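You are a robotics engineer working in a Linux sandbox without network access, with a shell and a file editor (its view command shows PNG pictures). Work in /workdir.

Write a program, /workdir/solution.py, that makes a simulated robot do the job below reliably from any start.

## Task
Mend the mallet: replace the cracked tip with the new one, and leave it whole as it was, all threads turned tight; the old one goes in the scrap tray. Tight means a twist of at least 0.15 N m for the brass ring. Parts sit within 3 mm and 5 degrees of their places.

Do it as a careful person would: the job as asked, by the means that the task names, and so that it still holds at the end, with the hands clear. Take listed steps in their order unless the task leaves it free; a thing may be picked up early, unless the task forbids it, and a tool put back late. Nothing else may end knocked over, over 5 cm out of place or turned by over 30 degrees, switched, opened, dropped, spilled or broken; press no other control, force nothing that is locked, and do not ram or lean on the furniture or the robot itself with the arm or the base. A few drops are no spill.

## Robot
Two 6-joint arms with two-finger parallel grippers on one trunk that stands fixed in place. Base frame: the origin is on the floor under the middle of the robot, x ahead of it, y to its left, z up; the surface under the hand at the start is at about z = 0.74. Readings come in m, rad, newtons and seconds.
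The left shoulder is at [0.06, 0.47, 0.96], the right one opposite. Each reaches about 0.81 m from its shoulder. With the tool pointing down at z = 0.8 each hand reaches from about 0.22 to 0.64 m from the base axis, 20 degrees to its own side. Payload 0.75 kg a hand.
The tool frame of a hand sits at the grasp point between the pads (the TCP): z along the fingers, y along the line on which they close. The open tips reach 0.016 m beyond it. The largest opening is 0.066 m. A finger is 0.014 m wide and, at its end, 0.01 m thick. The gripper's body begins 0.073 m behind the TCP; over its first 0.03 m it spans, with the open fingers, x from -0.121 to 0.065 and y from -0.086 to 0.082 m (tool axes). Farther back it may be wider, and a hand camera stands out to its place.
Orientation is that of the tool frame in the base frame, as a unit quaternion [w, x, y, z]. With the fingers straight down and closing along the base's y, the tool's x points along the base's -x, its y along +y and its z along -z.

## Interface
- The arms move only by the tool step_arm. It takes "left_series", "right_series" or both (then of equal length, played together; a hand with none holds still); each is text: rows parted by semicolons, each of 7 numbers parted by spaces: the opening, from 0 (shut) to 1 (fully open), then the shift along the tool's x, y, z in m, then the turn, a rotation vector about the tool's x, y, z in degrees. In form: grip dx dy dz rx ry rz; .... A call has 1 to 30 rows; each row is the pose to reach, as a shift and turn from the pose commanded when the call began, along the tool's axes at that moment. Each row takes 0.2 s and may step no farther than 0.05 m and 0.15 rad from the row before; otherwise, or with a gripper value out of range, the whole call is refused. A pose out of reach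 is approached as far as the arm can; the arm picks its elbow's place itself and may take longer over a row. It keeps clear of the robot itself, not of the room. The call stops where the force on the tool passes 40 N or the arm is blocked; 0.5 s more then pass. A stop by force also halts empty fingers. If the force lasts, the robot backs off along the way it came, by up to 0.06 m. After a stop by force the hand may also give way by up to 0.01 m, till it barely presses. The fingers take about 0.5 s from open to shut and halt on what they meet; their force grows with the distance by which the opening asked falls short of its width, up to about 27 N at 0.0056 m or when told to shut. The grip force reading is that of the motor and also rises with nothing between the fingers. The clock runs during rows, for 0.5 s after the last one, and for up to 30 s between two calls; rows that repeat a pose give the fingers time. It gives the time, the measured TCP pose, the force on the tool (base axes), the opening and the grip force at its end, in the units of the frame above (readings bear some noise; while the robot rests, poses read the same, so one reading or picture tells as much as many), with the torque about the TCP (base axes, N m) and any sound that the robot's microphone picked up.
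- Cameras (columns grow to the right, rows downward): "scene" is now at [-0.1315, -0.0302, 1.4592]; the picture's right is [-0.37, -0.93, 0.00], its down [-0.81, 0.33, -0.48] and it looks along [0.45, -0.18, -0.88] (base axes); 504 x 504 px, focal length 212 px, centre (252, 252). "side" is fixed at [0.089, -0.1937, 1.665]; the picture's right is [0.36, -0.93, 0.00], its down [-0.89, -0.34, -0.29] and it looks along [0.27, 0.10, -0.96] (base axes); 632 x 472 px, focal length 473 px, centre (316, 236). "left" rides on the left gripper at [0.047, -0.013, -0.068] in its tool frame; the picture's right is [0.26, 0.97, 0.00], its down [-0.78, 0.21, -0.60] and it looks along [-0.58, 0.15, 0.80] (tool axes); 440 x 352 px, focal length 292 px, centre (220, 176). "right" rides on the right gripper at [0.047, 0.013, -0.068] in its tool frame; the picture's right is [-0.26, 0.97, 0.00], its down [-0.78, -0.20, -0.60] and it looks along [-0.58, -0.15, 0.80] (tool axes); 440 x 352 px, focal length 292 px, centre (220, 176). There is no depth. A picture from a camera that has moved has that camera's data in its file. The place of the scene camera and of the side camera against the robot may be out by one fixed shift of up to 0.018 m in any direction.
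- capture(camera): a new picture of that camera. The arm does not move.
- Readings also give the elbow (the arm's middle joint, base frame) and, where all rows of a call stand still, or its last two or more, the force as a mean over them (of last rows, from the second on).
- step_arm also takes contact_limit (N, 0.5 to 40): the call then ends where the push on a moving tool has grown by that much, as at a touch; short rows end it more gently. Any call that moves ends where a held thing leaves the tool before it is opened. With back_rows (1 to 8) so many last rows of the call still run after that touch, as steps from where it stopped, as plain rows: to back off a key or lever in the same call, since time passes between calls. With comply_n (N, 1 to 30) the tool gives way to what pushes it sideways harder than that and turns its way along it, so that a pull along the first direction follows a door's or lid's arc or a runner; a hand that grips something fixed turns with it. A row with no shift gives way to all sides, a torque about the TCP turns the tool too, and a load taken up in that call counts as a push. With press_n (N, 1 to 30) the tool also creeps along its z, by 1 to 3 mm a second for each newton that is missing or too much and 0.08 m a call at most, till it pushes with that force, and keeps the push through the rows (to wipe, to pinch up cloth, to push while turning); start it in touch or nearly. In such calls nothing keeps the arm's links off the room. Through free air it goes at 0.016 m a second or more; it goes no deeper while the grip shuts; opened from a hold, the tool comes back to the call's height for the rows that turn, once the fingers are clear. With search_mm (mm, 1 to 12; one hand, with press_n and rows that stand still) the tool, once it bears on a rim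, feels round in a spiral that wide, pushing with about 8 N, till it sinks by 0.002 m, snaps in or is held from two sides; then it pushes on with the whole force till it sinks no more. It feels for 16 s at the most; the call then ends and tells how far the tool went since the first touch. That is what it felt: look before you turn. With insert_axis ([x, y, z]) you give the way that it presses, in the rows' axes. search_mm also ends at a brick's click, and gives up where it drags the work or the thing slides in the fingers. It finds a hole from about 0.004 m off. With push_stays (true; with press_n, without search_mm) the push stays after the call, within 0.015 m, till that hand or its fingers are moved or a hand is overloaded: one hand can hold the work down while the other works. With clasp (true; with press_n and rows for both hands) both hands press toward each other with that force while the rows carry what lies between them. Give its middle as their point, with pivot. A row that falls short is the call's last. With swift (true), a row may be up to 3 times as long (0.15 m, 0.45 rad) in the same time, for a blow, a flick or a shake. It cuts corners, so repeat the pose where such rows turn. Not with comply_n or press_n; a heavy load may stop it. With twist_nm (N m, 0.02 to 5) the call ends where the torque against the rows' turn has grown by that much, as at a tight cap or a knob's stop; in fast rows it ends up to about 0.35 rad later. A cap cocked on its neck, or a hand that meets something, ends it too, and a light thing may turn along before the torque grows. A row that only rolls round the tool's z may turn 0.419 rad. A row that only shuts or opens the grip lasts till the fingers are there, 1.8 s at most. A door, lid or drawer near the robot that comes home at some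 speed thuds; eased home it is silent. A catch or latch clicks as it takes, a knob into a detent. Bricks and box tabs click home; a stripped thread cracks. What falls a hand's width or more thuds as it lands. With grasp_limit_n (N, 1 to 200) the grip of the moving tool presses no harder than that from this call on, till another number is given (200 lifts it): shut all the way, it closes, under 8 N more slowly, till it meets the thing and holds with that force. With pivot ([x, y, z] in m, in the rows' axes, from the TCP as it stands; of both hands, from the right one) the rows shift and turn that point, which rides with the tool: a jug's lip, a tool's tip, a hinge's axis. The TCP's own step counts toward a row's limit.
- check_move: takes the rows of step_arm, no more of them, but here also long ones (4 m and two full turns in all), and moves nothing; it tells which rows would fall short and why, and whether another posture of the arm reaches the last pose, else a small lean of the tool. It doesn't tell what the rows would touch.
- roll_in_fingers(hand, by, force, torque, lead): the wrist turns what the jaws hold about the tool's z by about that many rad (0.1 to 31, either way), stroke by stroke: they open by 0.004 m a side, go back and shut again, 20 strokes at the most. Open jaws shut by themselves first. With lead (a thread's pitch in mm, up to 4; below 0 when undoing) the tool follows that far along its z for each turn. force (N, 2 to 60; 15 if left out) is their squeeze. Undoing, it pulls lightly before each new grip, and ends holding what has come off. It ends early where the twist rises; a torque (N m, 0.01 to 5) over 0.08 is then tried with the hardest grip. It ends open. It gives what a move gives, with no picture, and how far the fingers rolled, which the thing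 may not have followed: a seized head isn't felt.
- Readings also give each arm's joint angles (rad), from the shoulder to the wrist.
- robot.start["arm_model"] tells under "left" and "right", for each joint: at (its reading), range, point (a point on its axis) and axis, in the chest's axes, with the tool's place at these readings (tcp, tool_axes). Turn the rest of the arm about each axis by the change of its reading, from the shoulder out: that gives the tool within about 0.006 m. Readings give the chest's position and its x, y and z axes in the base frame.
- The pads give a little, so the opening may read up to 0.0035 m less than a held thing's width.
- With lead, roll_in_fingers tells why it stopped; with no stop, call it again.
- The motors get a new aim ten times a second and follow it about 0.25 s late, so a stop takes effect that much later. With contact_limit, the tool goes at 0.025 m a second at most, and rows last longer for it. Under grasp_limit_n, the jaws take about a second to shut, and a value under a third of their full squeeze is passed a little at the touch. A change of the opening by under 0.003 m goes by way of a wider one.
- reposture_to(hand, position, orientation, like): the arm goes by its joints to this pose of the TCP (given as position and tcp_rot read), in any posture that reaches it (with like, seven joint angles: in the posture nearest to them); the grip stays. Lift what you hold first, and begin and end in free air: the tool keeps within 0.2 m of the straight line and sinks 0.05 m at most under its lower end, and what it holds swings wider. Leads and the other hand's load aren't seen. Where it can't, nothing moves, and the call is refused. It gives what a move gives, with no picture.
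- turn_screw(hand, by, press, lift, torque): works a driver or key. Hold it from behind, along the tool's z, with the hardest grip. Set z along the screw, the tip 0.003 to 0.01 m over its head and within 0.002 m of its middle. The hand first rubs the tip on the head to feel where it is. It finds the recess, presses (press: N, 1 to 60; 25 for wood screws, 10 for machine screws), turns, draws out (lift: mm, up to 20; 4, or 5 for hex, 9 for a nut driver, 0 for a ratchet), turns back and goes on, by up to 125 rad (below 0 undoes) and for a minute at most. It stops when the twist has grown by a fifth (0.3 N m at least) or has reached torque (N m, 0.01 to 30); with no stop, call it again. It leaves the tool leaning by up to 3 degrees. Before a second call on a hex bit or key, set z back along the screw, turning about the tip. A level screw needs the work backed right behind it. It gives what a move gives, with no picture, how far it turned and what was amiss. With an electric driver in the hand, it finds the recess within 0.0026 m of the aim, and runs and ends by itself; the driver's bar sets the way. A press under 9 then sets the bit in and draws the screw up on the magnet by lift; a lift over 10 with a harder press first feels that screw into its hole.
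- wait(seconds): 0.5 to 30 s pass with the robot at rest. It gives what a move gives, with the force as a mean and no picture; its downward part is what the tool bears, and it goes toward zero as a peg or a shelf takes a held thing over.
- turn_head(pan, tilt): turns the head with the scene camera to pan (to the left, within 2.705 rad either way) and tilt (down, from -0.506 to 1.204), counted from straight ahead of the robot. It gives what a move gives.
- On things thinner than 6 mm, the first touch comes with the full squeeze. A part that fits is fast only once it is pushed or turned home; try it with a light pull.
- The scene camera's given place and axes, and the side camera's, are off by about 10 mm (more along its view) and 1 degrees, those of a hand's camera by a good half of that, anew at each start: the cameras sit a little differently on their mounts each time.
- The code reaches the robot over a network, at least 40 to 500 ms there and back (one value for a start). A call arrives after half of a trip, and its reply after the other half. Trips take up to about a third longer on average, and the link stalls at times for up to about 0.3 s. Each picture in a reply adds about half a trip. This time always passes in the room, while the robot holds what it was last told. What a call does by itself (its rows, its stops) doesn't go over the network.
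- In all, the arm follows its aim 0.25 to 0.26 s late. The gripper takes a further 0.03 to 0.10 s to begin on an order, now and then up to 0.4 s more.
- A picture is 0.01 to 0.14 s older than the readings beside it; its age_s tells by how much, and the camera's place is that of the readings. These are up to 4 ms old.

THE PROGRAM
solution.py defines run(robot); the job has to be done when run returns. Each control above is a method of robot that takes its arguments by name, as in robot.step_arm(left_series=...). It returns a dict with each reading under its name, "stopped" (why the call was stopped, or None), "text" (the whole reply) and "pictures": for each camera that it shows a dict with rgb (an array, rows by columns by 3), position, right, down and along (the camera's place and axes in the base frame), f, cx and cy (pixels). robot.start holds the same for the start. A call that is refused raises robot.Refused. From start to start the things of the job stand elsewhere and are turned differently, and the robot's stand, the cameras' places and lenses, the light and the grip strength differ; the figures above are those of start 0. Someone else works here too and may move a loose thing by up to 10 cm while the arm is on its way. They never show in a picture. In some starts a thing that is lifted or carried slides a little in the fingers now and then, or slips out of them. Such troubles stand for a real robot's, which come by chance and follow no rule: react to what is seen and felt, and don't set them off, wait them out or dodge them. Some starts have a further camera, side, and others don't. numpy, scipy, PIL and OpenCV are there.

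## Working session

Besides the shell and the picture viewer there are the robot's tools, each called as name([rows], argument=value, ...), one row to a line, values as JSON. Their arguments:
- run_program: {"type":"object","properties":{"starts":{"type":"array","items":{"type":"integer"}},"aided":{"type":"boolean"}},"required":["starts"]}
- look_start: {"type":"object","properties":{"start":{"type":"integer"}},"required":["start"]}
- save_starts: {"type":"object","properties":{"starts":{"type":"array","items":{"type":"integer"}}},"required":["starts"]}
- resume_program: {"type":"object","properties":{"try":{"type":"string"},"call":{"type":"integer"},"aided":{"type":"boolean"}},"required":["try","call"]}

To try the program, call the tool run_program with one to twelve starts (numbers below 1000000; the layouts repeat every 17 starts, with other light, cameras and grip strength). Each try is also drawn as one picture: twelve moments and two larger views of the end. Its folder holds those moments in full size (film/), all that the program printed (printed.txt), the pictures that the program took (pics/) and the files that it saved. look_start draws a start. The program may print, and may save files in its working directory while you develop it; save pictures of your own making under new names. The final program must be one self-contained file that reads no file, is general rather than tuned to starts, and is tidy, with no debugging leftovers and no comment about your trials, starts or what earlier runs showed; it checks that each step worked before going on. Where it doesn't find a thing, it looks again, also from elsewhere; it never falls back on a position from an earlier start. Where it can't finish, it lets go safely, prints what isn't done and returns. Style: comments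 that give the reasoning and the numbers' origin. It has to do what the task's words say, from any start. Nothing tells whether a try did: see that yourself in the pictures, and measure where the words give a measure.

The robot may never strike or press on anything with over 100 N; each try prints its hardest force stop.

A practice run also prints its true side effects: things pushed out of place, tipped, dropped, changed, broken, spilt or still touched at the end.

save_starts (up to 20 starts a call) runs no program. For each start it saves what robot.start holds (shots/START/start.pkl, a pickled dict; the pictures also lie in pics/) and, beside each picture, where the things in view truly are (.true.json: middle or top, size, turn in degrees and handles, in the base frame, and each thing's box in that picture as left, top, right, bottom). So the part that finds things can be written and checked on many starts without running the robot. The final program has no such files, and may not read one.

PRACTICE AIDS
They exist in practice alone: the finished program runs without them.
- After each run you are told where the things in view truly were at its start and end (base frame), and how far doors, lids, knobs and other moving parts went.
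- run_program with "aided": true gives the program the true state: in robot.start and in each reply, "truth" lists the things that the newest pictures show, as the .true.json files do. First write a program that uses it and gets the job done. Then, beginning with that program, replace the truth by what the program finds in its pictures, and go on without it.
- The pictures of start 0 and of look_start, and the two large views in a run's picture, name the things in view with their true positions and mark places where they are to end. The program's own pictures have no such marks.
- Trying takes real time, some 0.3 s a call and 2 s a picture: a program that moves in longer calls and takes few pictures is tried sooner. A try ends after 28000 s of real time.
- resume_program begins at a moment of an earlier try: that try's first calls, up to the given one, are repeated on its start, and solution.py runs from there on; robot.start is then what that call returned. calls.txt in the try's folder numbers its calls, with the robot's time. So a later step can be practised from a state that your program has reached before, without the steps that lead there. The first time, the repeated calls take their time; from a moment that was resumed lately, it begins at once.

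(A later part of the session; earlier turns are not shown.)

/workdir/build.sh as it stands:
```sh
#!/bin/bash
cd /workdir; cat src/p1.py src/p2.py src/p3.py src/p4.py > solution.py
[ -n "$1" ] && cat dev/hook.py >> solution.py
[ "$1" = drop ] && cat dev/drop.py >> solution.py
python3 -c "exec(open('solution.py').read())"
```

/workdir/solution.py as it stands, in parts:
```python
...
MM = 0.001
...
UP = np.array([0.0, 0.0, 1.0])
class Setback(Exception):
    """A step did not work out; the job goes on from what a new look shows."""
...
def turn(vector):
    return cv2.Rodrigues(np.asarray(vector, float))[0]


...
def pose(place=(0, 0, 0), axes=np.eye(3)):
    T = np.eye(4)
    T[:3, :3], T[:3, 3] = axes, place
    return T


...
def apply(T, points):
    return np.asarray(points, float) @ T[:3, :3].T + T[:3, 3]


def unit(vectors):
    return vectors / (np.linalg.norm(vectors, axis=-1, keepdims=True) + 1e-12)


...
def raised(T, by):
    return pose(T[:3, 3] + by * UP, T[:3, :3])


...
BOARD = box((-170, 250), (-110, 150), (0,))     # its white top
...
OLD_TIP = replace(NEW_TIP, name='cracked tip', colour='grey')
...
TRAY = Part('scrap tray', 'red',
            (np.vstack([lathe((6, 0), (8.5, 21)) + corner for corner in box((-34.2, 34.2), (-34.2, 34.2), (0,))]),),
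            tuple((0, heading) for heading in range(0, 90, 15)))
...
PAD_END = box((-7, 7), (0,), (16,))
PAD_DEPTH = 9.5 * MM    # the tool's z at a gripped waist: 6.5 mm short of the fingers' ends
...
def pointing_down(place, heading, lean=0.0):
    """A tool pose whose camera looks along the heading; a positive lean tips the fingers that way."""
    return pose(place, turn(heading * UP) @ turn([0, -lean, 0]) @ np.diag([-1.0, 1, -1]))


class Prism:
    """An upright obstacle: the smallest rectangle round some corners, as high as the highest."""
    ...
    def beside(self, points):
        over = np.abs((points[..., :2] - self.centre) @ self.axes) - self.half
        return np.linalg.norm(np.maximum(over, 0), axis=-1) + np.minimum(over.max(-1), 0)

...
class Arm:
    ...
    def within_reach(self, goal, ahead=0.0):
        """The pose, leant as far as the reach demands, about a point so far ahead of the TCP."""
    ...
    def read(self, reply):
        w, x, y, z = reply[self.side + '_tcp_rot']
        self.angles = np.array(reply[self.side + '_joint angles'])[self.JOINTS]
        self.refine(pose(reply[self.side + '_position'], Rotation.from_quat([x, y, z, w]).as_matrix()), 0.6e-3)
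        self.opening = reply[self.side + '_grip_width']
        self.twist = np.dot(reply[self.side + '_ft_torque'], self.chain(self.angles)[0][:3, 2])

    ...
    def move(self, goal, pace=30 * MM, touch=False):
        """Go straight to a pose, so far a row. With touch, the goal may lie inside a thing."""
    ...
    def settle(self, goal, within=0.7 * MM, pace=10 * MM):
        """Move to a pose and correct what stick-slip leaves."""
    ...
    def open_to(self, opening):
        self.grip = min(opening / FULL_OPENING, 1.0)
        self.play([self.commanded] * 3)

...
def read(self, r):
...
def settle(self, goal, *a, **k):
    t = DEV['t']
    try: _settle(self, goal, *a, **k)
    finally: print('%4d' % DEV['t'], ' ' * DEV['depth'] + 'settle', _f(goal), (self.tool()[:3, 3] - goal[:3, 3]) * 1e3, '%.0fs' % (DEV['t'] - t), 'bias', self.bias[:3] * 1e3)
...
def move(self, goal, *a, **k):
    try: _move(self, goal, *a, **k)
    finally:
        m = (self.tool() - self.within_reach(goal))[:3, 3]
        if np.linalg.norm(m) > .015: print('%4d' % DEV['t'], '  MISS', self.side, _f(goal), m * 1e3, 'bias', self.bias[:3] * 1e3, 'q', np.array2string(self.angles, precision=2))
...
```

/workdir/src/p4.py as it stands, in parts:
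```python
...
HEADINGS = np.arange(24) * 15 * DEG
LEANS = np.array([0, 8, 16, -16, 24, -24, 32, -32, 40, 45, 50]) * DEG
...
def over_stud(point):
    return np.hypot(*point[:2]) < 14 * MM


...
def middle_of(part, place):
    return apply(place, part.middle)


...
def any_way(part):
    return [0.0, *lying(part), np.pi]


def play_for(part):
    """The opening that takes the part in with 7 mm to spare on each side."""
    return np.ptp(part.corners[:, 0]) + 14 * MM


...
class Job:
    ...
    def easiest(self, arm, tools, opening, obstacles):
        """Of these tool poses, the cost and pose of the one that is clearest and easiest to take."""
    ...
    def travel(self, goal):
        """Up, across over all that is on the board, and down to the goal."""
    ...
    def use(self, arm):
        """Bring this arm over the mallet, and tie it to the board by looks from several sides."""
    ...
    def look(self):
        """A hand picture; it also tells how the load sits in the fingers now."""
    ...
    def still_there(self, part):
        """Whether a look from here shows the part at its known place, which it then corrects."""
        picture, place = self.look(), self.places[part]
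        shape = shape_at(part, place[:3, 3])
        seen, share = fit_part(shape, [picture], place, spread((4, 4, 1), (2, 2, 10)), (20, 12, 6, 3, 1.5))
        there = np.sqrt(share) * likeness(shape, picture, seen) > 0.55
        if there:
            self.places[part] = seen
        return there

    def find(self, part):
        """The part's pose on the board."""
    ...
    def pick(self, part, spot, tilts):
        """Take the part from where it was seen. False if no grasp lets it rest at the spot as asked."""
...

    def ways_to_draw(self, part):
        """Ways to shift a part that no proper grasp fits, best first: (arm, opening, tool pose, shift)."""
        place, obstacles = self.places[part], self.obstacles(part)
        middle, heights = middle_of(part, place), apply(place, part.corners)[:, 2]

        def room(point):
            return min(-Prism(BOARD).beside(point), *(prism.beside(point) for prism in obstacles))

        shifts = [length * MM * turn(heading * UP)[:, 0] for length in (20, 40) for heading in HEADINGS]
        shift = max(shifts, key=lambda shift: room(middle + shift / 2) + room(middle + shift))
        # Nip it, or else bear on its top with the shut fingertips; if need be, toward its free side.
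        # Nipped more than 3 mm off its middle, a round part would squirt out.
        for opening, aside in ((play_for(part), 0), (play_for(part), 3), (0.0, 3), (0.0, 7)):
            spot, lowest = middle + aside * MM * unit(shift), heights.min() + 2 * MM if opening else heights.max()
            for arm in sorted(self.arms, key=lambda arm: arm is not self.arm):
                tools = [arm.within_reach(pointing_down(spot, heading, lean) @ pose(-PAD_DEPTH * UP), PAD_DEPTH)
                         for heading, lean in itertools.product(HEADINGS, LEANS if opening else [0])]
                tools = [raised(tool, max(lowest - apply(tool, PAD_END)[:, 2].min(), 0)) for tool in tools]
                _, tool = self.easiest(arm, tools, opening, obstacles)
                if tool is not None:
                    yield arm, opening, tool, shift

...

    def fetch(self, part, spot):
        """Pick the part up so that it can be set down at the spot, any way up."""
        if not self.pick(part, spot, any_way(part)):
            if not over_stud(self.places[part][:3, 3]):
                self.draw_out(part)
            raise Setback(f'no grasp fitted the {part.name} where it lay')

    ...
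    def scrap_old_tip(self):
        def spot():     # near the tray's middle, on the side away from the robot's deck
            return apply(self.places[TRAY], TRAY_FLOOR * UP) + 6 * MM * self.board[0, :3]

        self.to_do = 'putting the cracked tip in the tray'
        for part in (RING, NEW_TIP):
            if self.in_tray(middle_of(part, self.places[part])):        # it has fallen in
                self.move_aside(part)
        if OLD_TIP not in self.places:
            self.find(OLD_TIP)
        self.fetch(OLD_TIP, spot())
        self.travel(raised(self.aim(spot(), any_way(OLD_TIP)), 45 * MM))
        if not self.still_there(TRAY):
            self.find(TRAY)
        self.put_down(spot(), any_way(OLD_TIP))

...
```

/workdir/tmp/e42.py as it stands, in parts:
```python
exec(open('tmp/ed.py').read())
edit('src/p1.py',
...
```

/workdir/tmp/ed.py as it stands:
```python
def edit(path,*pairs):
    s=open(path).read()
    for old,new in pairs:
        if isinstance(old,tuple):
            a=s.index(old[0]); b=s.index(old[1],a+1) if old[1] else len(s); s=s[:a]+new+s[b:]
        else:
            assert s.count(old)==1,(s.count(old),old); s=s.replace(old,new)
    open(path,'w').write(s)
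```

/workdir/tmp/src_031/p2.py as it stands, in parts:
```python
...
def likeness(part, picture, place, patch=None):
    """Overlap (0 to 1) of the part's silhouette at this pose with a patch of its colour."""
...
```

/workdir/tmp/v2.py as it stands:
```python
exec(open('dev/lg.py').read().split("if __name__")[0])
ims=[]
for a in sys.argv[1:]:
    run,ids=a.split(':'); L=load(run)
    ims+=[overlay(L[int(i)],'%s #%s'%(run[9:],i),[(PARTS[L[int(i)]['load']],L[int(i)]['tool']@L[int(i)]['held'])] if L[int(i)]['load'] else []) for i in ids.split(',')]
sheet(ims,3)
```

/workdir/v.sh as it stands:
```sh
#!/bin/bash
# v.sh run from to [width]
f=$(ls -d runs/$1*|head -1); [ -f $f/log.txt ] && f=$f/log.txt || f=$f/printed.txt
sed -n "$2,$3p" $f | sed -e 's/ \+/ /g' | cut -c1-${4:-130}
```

```bash
cd /workdir; ./v.sh 033_start318 62 175 170 | grep -v "plan\|sight\|recover\|fits\|confirm\|scrap_old\|look#.*t180> 0.[89]" | sed -e 's/| crack.*| scrap/| scrap/; s/| malle.*//'| head -50
```

```text
 202 find brass ring -> <-100.6 0.2 3.7 t0> 
 202 pick brass ring (0 90 0) [0.0000,1.5708,-1.5708,3.1416] -> False ## brass [-100 0 11] t0 | scrap [-110 -20 11] t0 
 213 look#18 <-101.7 -3.3 64.0 t180> 1.00 [-0.5 0.3 -1.0] [-0.0 -0.0 -0.1] 
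 215 settle <-102.1 -2.3 53.8 t180> [-0.1 -0.4 0.6] 2s bias [-0.7 2.1 2.0]
 221 MISS right <-112.1 -19.7 27.8 t180> [ 7.9 17.7 6.0] bias [-0.7 2.1 2.0] q [0.97 0.84 1.20 0.01 1.09 1.06]
 225 draw_out brass ring -> None ## brass [-102 0 11] t0 | scrap [-112 -20 11] t0 
Setback: no grasp fitted the brass ring where it lay.
 232 look#19 <4.7 -19.7 142.0 t180> 1.00 [ 0.8 -0.4 0.7] [-0.0 -0.0 -0.2] 
 245 look#22 <-111.2 3.2 139.4 t180> 1.00 [-0.8 1.3 -0.8] [ 0.1 0.1 -0.0] 
 252 look#23 <-101.3 -17.3 137.7 t180> 1.00 [-0.6 1.3 0.1] [ 0.2 0.0 -0.0] 
 252 find brass ring -> <-102.9 0.1 4.7 t1> 
 252 pick brass ring (0 90 0) [0.0000,1.5708,-1.5708,3.1416] -> False ## brass [-102 0 11] t0 | scrap [-112 -20 11] t0 
 260 look#24 <-103.2 -2.2 65.0 t180> 1.00 [-0.1 0.1 -0.6] [-0.1 -0.1 -0.0] 
 263 settle <-103.6 -2.8 54.8 t180> [0.6 0.8 1.3] 3s bias [-1.7 3.1 2.5]
 274 draw_out brass ring -> None ## brass [-107 -11 11] t0 | scrap [-117 -29 11] t0 
Setback: no grasp fitted the brass ring where it lay.
 295 look#28 <-109.1 -39.8 137.6 t180> 1.00 [-1.3 -0.4 -0.0] [0.0 0.1 0.0] 
 299 find brass ring -> <-108.1 -10.3 3.5 t0> 
 299 pick brass ring (0 90 0) [0.0000,1.5708,-1.5708,3.1416] -> False ## brass [-107 -11 11] t0 | scrap [-117 -29 11] t0 | mall
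 308 look#30 <-108.7 -12.2 64.1 t180> 0.27 [-1.1 0.6 0.2] [ 0.1 0.1 -0.0] UNTIED
 310 settle <-108.8 -13.3 53.6 t180> [ 0.7 1.0 -0.4] 2s bias [-1.6 3.0 2.6]
 320 draw_out brass ring -> None ## brass [-113 -20 11] t0 | scrap [-123 -38 11] t0 
Setback: no grasp fitted the brass ring where it lay.
 349 look#34 <-115.3 -49.6 139.2 t180> 1.00 [-1.6 1.2 -0.2] [ 0.2 0.3 -0.0] 
 353 find brass ring -> <-113.5 -20.2 4.3 t0> 
 365 look#36 <-115.2 -20.3 63.9 t180> 1.00 [-0.8 0.0 0.4] [0.0 0.1 0.0] 
 367 MISS right <-113.1 -20.3 21.7 t180> [-4.0 9.3 16.7] bias [ -9.5 -1.5 -11.4] q [1.00 0.84 1.18 0.01 1.09 0.28]
 369 MISS right <-113.1 -20.3 21.7 t180> [-4.2 9.5 16.6] bias [-17.1 -5.0 -24.7] q [1.00 0.85 1.17 0.01 1.10 0.28]
 369 settle <-113.1 -20.3 21.7 t180> [-4.2 9.5 16.6] 2s bias [0.0 0.0 0.0]
 369 pick brass ring (0 90 0) [0.0000,1.5708,-1.5708,3.1416] -> EXC Setback('the right hand stays 10 mm off its place') ## brass [-116 -9 17] t20 | crack [-1 1 65] t0 | t
Setback: the right hand stays 10 mm off its place.
 380 look#38 <0.4 2.8 104.5 t180> 1.00 [ 0.3 0.8 -0.0] [-0.0 -0.0 -0.0] 
 394 pick brass ring (0 90 0) [0.0000,1.5708,-1.5708,3.1416] -> EXC Setback('the brass ring is not where it was') ## brass [-113 -8 11] t0 | crack [-1 1 65] t0 | tip [-27
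Setback: the brass ring is not where it was.
 419 pick brass ring (0 90 0) [0.0000,1.5708,-1.5708,3.1416] -> EXC Setback('the brass ring is not where it was') ## brass [-113 -8 11] t0 | crack [-1 1 65] t0 | tip [-27
Setback: the brass ring is not where it was.
 443 look#48 <-113.0 -19.0 59.8 t180> 0.50 [ 0.2 1.4 -0.2] [ 0.0 -0.0 -0.0] UNTIED
 443 pick brass ring (0 90 0) [0.0000,1.5708,-1.5708,3.1416] -> EXC Setback('the brass ring is not where it was') ## brass [-113 -8 11] t0 | crack [-1 1 65] t0 | tip [-27
Setback: the brass ring is not where it was.
 471 look#52 <-111.4 -20.0 62.5 t180> 0.65 [-0.9 0.3 0.8] [ 0.0 0.1 -0.0] 
 471 pick brass ring (0 90 0) [0.0000,1.5708,-1.5708,3.1416] -> EXC Setback('the brass ring is not where it was') ## brass [-113 -8 11] t0 | crack [-1 1 65] t0 | tip [-27
```

```bash
cd /workdir; cat > tmp/e43.py <<'EOF'
exec(open('tmp/ed.py').read())
s=open('src/p4.py').read()
a=s.index('    def ways_to_draw(self, part):'); b=s.index('    def fetch(self, part, spot):')
s=s[:a]+'''    def way_out(self, part):
        """How to shift a part that no proper grasp fits: the arm, opening, tool pose and shift."""
        place, obstacles = self.places[part], self.obstacles(part)
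        middle, heights = middle_of(part, place), apply(place, part.corners)[:, 2]

        def room(point):
            return min(-Prism(BOARD).beside(point), *(prism.beside(point) for prism in obstacles))

        shifts = [length * MM * turn(heading * UP)[:, 0] for length in (20, 40) for heading in HEADINGS]
        shift = max(shifts, key=lambda shift: room(middle + shift / 2) + room(middle + shift))
        across = np.arctan2(shift[1], shift[0]) + np.array([0.5, -0.5]) * np.pi
        # Each hold: opening, mm toward the free side, height of the fingers' ends, headings, leans.
        # Nipped more than 3 mm off its middle, a round part would squirt out.
        holds = [(play_for(part), aside, heights.min() + 2 * MM, HEADINGS, LEANS) for aside in (0, 3)]
        if part.bore and abs(place[2, 2]) > 0.8:        # by its wall: one finger in the middle of the bore
            holds.append((22 * MM, 16, heights.max() - 7 * MM, across, [0]))
        holds += [(0.0, aside, heights.max(), HEADINGS, [0]) for aside in (3, 7)]       # under the shut fingertips
        arms = sorted(self.arms, key=lambda arm: arm is not self.arm)
        for (opening, aside, ends, headings, leans), arm in itertools.product(holds, arms):
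            spot = middle + aside * MM * unit(shift)
            tools = [arm.within_reach(pointing_down(spot, heading, lean) @ pose(-PAD_DEPTH * UP), PAD_DEPTH)
                     for heading, lean in itertools.product(headings, leans)]
            tools = [raised(tool, max(ends - apply(tool, PAD_END)[:, 2].min(), 0)) for tool in tools]
            _, tool = self.easiest(arm, tools, opening, obstacles)
            if tool is not None:
                return arm, opening, tool, shift
        raise Setback(f'the {part.name} lies where the fingers cannot get at it')

    def draw_out(self, part):
        """Draw a part out of a corner into the open."""
        arm, opening, tool, shift = self.way_out(part)
        self.use(arm)
        arm.open_to(opening)
        self.travel(raised(tool, 30 * MM))
        self.look()
        arm.settle(raised(tool, 15 * MM), 0.7 * MM)
        self.hints[part] = pose(shift) @ self.places.pop(part)
        # A nipped part is eased off the floor; shut fingertips press with 4 N, by 6 mm of the arm's give.
        first, then = (0, 3 * MM) if opening else (-6 * MM, -6 * MM)
        arm.move(raised(tool, first), 3 * MM, touch=True)
        arm.open_to(0.0)
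        arm.move(pose(shift) @ raised(tool, then), 3 * MM, touch=True)
        arm.open_to(opening)
        arm.move(raised(arm.tool(), 30 * MM), 5 * MM)
        self.find(TRAY)     # it is light, and may have been shoved

'''+s[b:]
open('src/p4.py','w').write(s)
edit('src/p4.py',
('''        if not self.pick(part, spot, any_way(part)):
            if not over_stud(self.places[part][:3, 3]):
                self.draw_out(part)
''','''        on_stud = part in self.places and over_stud(self.places[part][:3, 3])      # just seen there
        if not on_stud:
            self.find(part)
        if not self.pick(part, spot, any_way(part)):
            if not on_stud:
                self.draw_out(part)
'''),
('''        if OLD_TIP not in self.places:
            self.find(OLD_TIP)
        self.fetch(OLD_TIP, spot())''','''        self.fetch(OLD_TIP, spot())'''))
EOF
python3 tmp/e43.py; ./build.sh dev; cat dev/awkward.py >> solution.py; python3 -c "exec(open('solution.py').read())"
```

```text
(no output)
```

run_program(starts=[318,321], aided=true)

```text
start 318: the program ran to its end; ended at 843 s after 413 calls; force stops 0; side effects: none; picture: runs/034_start318/film.png
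truly, at the start (base frame, m): tip middle [0.277, -0.103, 0.76], turned 81.0 degrees; brass ring middle [0.36, -0.13, 0.805], turned -90.0 degrees; cracked tip middle [0.36, -0.13, 0.813], turned -90.0 degrees; scrap tray top [0.34, -0.02, 0.752], turned -90.0 degrees; scrap tray middle [0.34, -0.02, 0.759], turned -90.0 degrees; mallet middle [0.36, -0.217, 0.777], turned -90.0 degrees; mallet work board middle [0.38, -0.17, 0.765], turned -90.0 degrees; mallet leaflet middle [0.699, -0.266, 0.873], turned -103.0 degrees; folded yellow t-shirt middle [0.37, -0.655, 0.771], turned -89.0 degrees; folded yellow t-shirt middle [0.38, -0.651, 0.75], turned -91.0 degrees
truly, at the end (base frame, m): tip middle [0.362, -0.129, 0.813], turned -115.0 degrees; brass ring middle [0.362, -0.129, 0.805], turned 170.0 degrees; cracked tip middle [0.35, -0.019, 0.764], turned -75.0 degrees; scrap tray top [0.342, -0.02, 0.752], turned -90.0 degrees; black two-by-four brick middle [0.37, 0.429, 0.746], turned -88.0 degrees; black two-by-four brick middle [0.324, 0.464, 0.746], turned 88.0 degrees; black two-by-four brick middle [0.274, 0.462, 0.746], turned -90.0 degrees; black two-by-four brick middle [0.376, 0.495, 0.746], turned 86.0 degrees; black two-by-six brick middle [0.324, 0.541, 0.746], turned -91.0 degrees; black two-by-six brick middle [0.274, 0.538, 0.746], turned 92.0 degrees; mallet middle [0.362, -0.215, 0.777], turned -90.0 degrees; folded yellow t-shirt middle [0.37, -0.655, 0.771], turned -89.0 degrees; mallet work board middle [0.382, -0.169, 0.765], turned -90.0 degrees; folded yellow t-shirt middle [0.38, -0.651, 0.75], turned -91.0 degrees; white base plate middle [0.33, 0.679, 0.742], turned -88.0 degrees
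183.3 Setback: the brass ring slipped out of the fingers.
258.5 Setback: no grasp fitted the brass ring where it lay.
445.1 Setback: the new tip slipped out of the fingers.
613.9 Setback: the right in row 8 (right hand): the held thing left the tool.
842.9 The mallet is mended; the ring bore a twist of 0.54 N m by the reading.

start 321: the program ran to its end; ended at 906 s after 487 calls; force stops 0; side effects: none; picture: runs/034_start321/film.png
truly, at the start (base frame, m): tip middle [0.272, -0.032, 0.751], turned -97.0 degrees; brass ring middle [0.41, 0.02, 0.805], turned -90.0 degrees; cracked tip middle [0.41, 0.02, 0.813], turned -90.0 degrees; scrap tray top [0.453, 0.104, 0.752], turned -19.0 degrees; scrap tray middle [0.453, 0.104, 0.759], turned -19.0 degrees; mallet middle [0.41, -0.067, 0.777], turned -90.0 degrees; mallet work board middle [0.43, -0.02, 0.765], turned -90.0 degrees; mallet leaflet middle [0.735, -0.029, 0.873], turned -93.0 degrees
truly, at the end (base frame, m): tip middle [0.272, -0.032, 0.751], turned -97.0 degrees; brass ring middle [0.439, 0.118, 0.759], turned -75.0 degrees; cracked tip middle [0.407, 0.021, 0.813], turned -72.0 degrees; scrap tray top [0.444, 0.111, 0.752], turned -22.0 degrees; folded yellow t-shirt middle [0.42, -0.505, 0.771], turned -89.0 degrees; folded yellow t-shirt middle [0.43, -0.501, 0.75], turned -91.0 degrees; black two-by-four brick middle [0.42, 0.579, 0.746], turned -88.0 degrees; black two-by-four brick middle [0.324, 0.612, 0.746], turned -90.0 degrees; black two-by-four brick middle [0.374, 0.614, 0.746], turned 88.0 degrees; black two-by-four brick middle [0.426, 0.645, 0.746], turned 86.0 degrees; black two-by-six brick middle [0.324, 0.688, 0.746], turned 92.0 degrees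; black two-by-six brick middle [0.374, 0.691, 0.746], turned -91.0 degrees; scrap tray middle [0.444, 0.111, 0.759], turned -22.0 degrees
176.4 Setback: the brass ring slipped out of the fingers.
244.4 Setback: no grasp fitted the brass ring where it lay.
308.6 Setback: no grasp fitted the brass ring where it lay.
382.2 Setback: no grasp fitted the brass ring where it lay.
449.4 Setback: no grasp fitted the brass ring where it lay.
513.4 Setback: no grasp fitted the brass ring where it lay.
584.7 Setback: no grasp fitted the brass ring where it lay.
626.9 Setback: the brass ring is not where it was.
664.0 Setback: the brass ring is not where it was.
702.9 Setback: the brass ring is not where it was.
764.3 Setback: no grasp fitted the brass ring where it lay.
831.2 Setback: no grasp fitted the brass ring where it lay.
900.6 Setback: no grasp fitted the brass ring where it lay.
906.2 Not done: putting the cracked tip in the tray, and what comes after it.
```

```bash
cd /workdir; grep -n -B12 "draw_out" runs/034_start321/log.txt | grep "draw_out\|settle\|find brass\|MISS\|FORCE\|UNTIED" | sed -e 's/ \+/ /g; s/| crack.*| scrap/| scrap/; s/| malle.*//' | cut -c1-150 | head -30; grep "find scrap\|find brass" runs/034_start321/log.txt | sed -e 's/ \+/ /g' | head -12; grep -B8 "held thing left" runs/034_start318/log.txt | sed -e 's/ \+/ /g' | cut -c1-200 | head -14
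```

```text
70- 210 find brass ring -> <-59.1 53.6 4.0 t1> 
74- 223 settle <-72.9 45.7 42.3 t180> [-0.5 -0.4 -0.9] 2s bias [-0.3 0.3 -0.8]
82: 244 draw_out brass ring -> None ## brass [-94 31 11] t0 | scrap [-89 38 11] t0 
105- 277 find brass ring -> <-94.0 30.8 4.3 t1> 
109- 289 settle <-91.8 33.1 37.0 t180> [-0.1 0.5 0.3] 3s bias [-0.4 -0.7 -1.7]
117: 308 draw_out brass ring -> None ## brass [-77 47 11] t0 | scrap [-87 38 11] t0 
139- 340 find brass ring -> <-76.9 46.8 4.1 t1> 
143- 360 settle <-90.7 38.9 42.4 t180> [0.3 0.8 0.7] 9s bias [-0.5 -0.5 -1.9]
151: 382 draw_out brass ring -> None ## brass [-94 35 11] t0 | scrap [-88 38 11] t0 
174- 414 find brass ring -> <-94.5 35.7 4.4 t1> 
178- 430 settle <-95.8 38.1 38.5 t164> [-0.5 0.3 -1.0] 6s bias [-0.4 0.3 -0.6]
186: 449 draw_out brass ring -> None ## brass [-78 48 11] t0 | scrap [-85 41 11] t0 
209- 480 find brass ring -> <-78.0 48.0 4.1 t1> 
213- 494 settle <-81.2 45.4 37.6 t172> [ 0.1 -0.4 1.1] 3s bias [ 0.1 0.3 -2.5]
221: 513 draw_out brass ring -> None ## brass [-91 32 11] t0 | scrap [-84 39 11] t0 
244- 544 find brass ring -> <-90.8 32.7 4.3 t1> 
248- 561 settle <-87.5 35.6 37.7 t172> [0.4 0.2 0.1] 2s bias [-0.6 0.2 -2.3]
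256: 584 draw_out brass ring -> None ## brass [-80 45 11] t0 | scrap [-84 40 11] t0 
344- 728 find brass ring -> <-75.4 45.2 3.6 t1> 
348- 743 settle <-81.3 41.9 37.6 t156> [0.3 0.2 0.2] 5s bias [ 0.5 0.1 -2.6]
356: 764 draw_out brass ring -> None ## brass [-97 34 11] t0 | scrap [-85 41 11] t0 
379- 795 find brass ring -> <-96.9 34.5 4.3 t1> 
383- 809 settle <-83.0 42.7 42.6 t180> [ 0.6 0.1 -0.0] 5s bias [-0.6 0.3 -2.5]
391: 831 draw_out brass ring -> None ## brass [-78 45 11] t0 | scrap [-85 41 11] t0 
414- 863 find brass ring -> <-77.8 44.9 4.3 t1> 
418- 879 settle <-91.6 37.0 42.6 t180> [0.5 0.5 0.7] 3s bias [-0.7 0.9 -2.7]
426: 900 draw_out brass ring -> None ## brass [-96 32 11] t0 | scrap [-89 37 11] t0 
 39 find scrap tray -> <-84.1 43.2 -1.1 t2> 
 202 find brass ring -> <-59.5 53.6 4.1 t2> 
 210 find brass ring -> <-59.1 53.6 4.0 t1> 
 244 find scrap tray -> <-88.6 38.6 -1.2 t2> 
 269 find brass ring -> <-93.8 30.7 4.4 t1> 
 277 find brass ring -> <-94.0 30.8 4.3 t1> 
 308 find scrap tray -> <-87.0 38.9 -1.2 t2> 
 333 find brass ring -> <-77.0 46.7 4.1 t1> 
 340 find brass ring -> <-76.9 46.8 4.1 t1> 
 382 find scrap tray -> <-87.6 38.6 -1.2 t2> 
 405 find brass ring -> <-94.5 35.6 4.3 t1> 
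 414 find brass ring -> <-94.5 35.7 4.4 t1> 
 594 plan brass ring <-0.2 89.7 -0.6 t0> (0 0 55) [0.0000] -> [0.2851,right,<-0.2 89.7 16.7 t180>] 
 603 look#65 <1.4 91.2 58.7 t180> 1.00 [-0.3 1.3 0.0] [ 0.1 -0.0 0.0] 
 fits brass 0.92/0.94 <-0.6 90.0 0.3 t0>
 606 settle <-0.6 90.0 17.7 t180> [-0.1 0.5 -0.6] 1s bias [-2.1 3.3 -0.5]
 606 look#66 <-1.2 91.8 17.3 t180> 1.00 [-0.4 1.2 0.2] [ 0.1 -0.0 -0.0] 
 fits brass 0.70/0.97 <-0.6 89.6 0.0 t1>
 608 settle <-0.6 89.7 17.3 t180> [ 0.1 -0.5 -0.1] 2s bias [-2.0 3.3 -0.5]
 611 pick brass ring (0 0 55) [0.0000] -> True ## brass [-1 90 21] t0 | crack [-110 -13 16] t0 | tip [ 1 0 65] t0 | scrap [-110 -20 11] t0 | malle [87 -1 29] t0 | board [0.382, -0.17] -90.0
 STOP stopped in row 8 (right hand): the held thing left the tool; the commanded pose is now the measured one
 613 set_ring_on -> EXC Setback('the right arm was stopped: stopped in row 8 (right hand): the held thing left the tool; the commanded pose is now the measured one') ## brass [-1 89 7] t0 | crack [-11
Setback: the right arm was stopped: stopped in row 8 (right hand): the held thing left the tool; the commanded pose is now the measured one.
```

```bash
cd /workdir; grep -B7 "^Setback: the brass ring is not where" runs/034_start321/log.txt | sed -e 's/ \+/ /g' | cut -c1-130 | grep -v "Setback" | head -12; n=$(grep -B4 "^Setback: the brass ring is not where" runs/034_start321/log.txt | grep -o "look#[0-9]*" | head -1 | tr -d 'look#'); python3 tmp/v2.py 034_start321:$((n-1)),$n
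```

```text
 622 look#80 <-80.8 44.2 62.9 t164> 0.94 [ 0.1 -0.4 -0.4] [-0.1 0.0 -0.0] 
 fits brass 0.89/0.73 <-78.5 45.9 3.8 t0>
 626 settle <-80.7 44.6 22.6 t164> [ 0.3 -0.1 1.0] 2s bias [-0.4 0.3 -3.1]
 626 look#81 <-80.1 44.1 23.5 t164> 1.00 [ 0.3 -0.3 -0.1] [-0.1 -0.0 0.0] 
 fits brass 0.79/0.60 <-78.6 45.8 4.2 t1>
--
 661 look#87 <-82.8 44.1 61.6 t156> 1.00 [ 0.3 -0.4 -0.2] [-0.1 -0.0 0.1] 
 fits brass 0.85/0.67 <-77.4 46.3 4.2 t0>
 664 settle <-80.8 44.4 23.0 t156> [ 0.3 -0.2 -1.0] 1s bias [-0.4 0.2 -2.4]
 664 look#88 <-80.5 44.0 21.9 t156> 1.00 [-0.0 -0.2 -0.1] [-0.1 0.0 0.0] 
 fits brass 0.73/0.50 <-77.6 46.4 4.3 t1>
--
```

View /workdir/tmp/m.png

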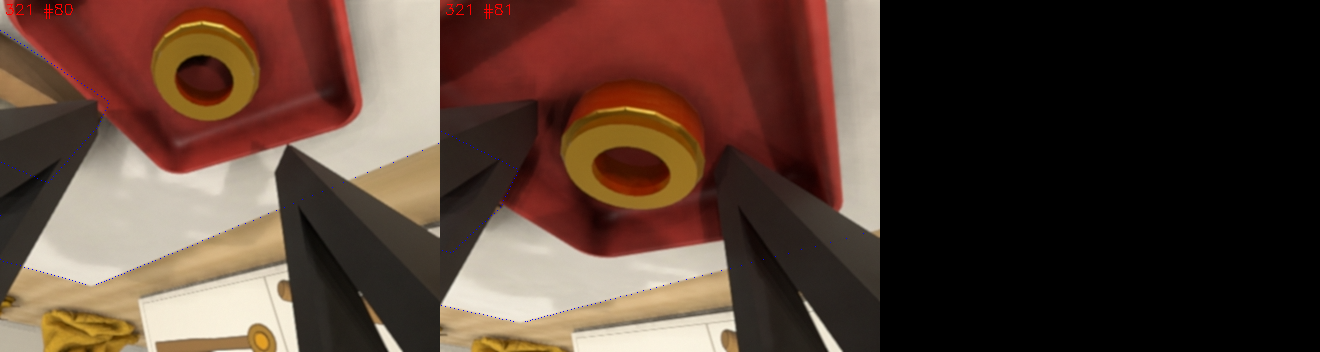

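```bash
cd /workdir; cat > tmp/e44.py <<'EOF'
exec(open('tmp/ed.py').read())
edit('src/p4.py',
("for length in (20, 40) for heading in HEADINGS]","for length in range(5, 41, 5) for heading in HEADINGS]"),
("        there = np.sqrt(share) * likeness(shape, picture, seen) > 0.55\n",
 "        there = np.sqrt(share) * likeness(shape, picture, seen) > 0.42      # half of brass may mirror the tray\n"))
EOF
python3 tmp/e44.py; ./build.sh dev
```

```text
(no output)
```

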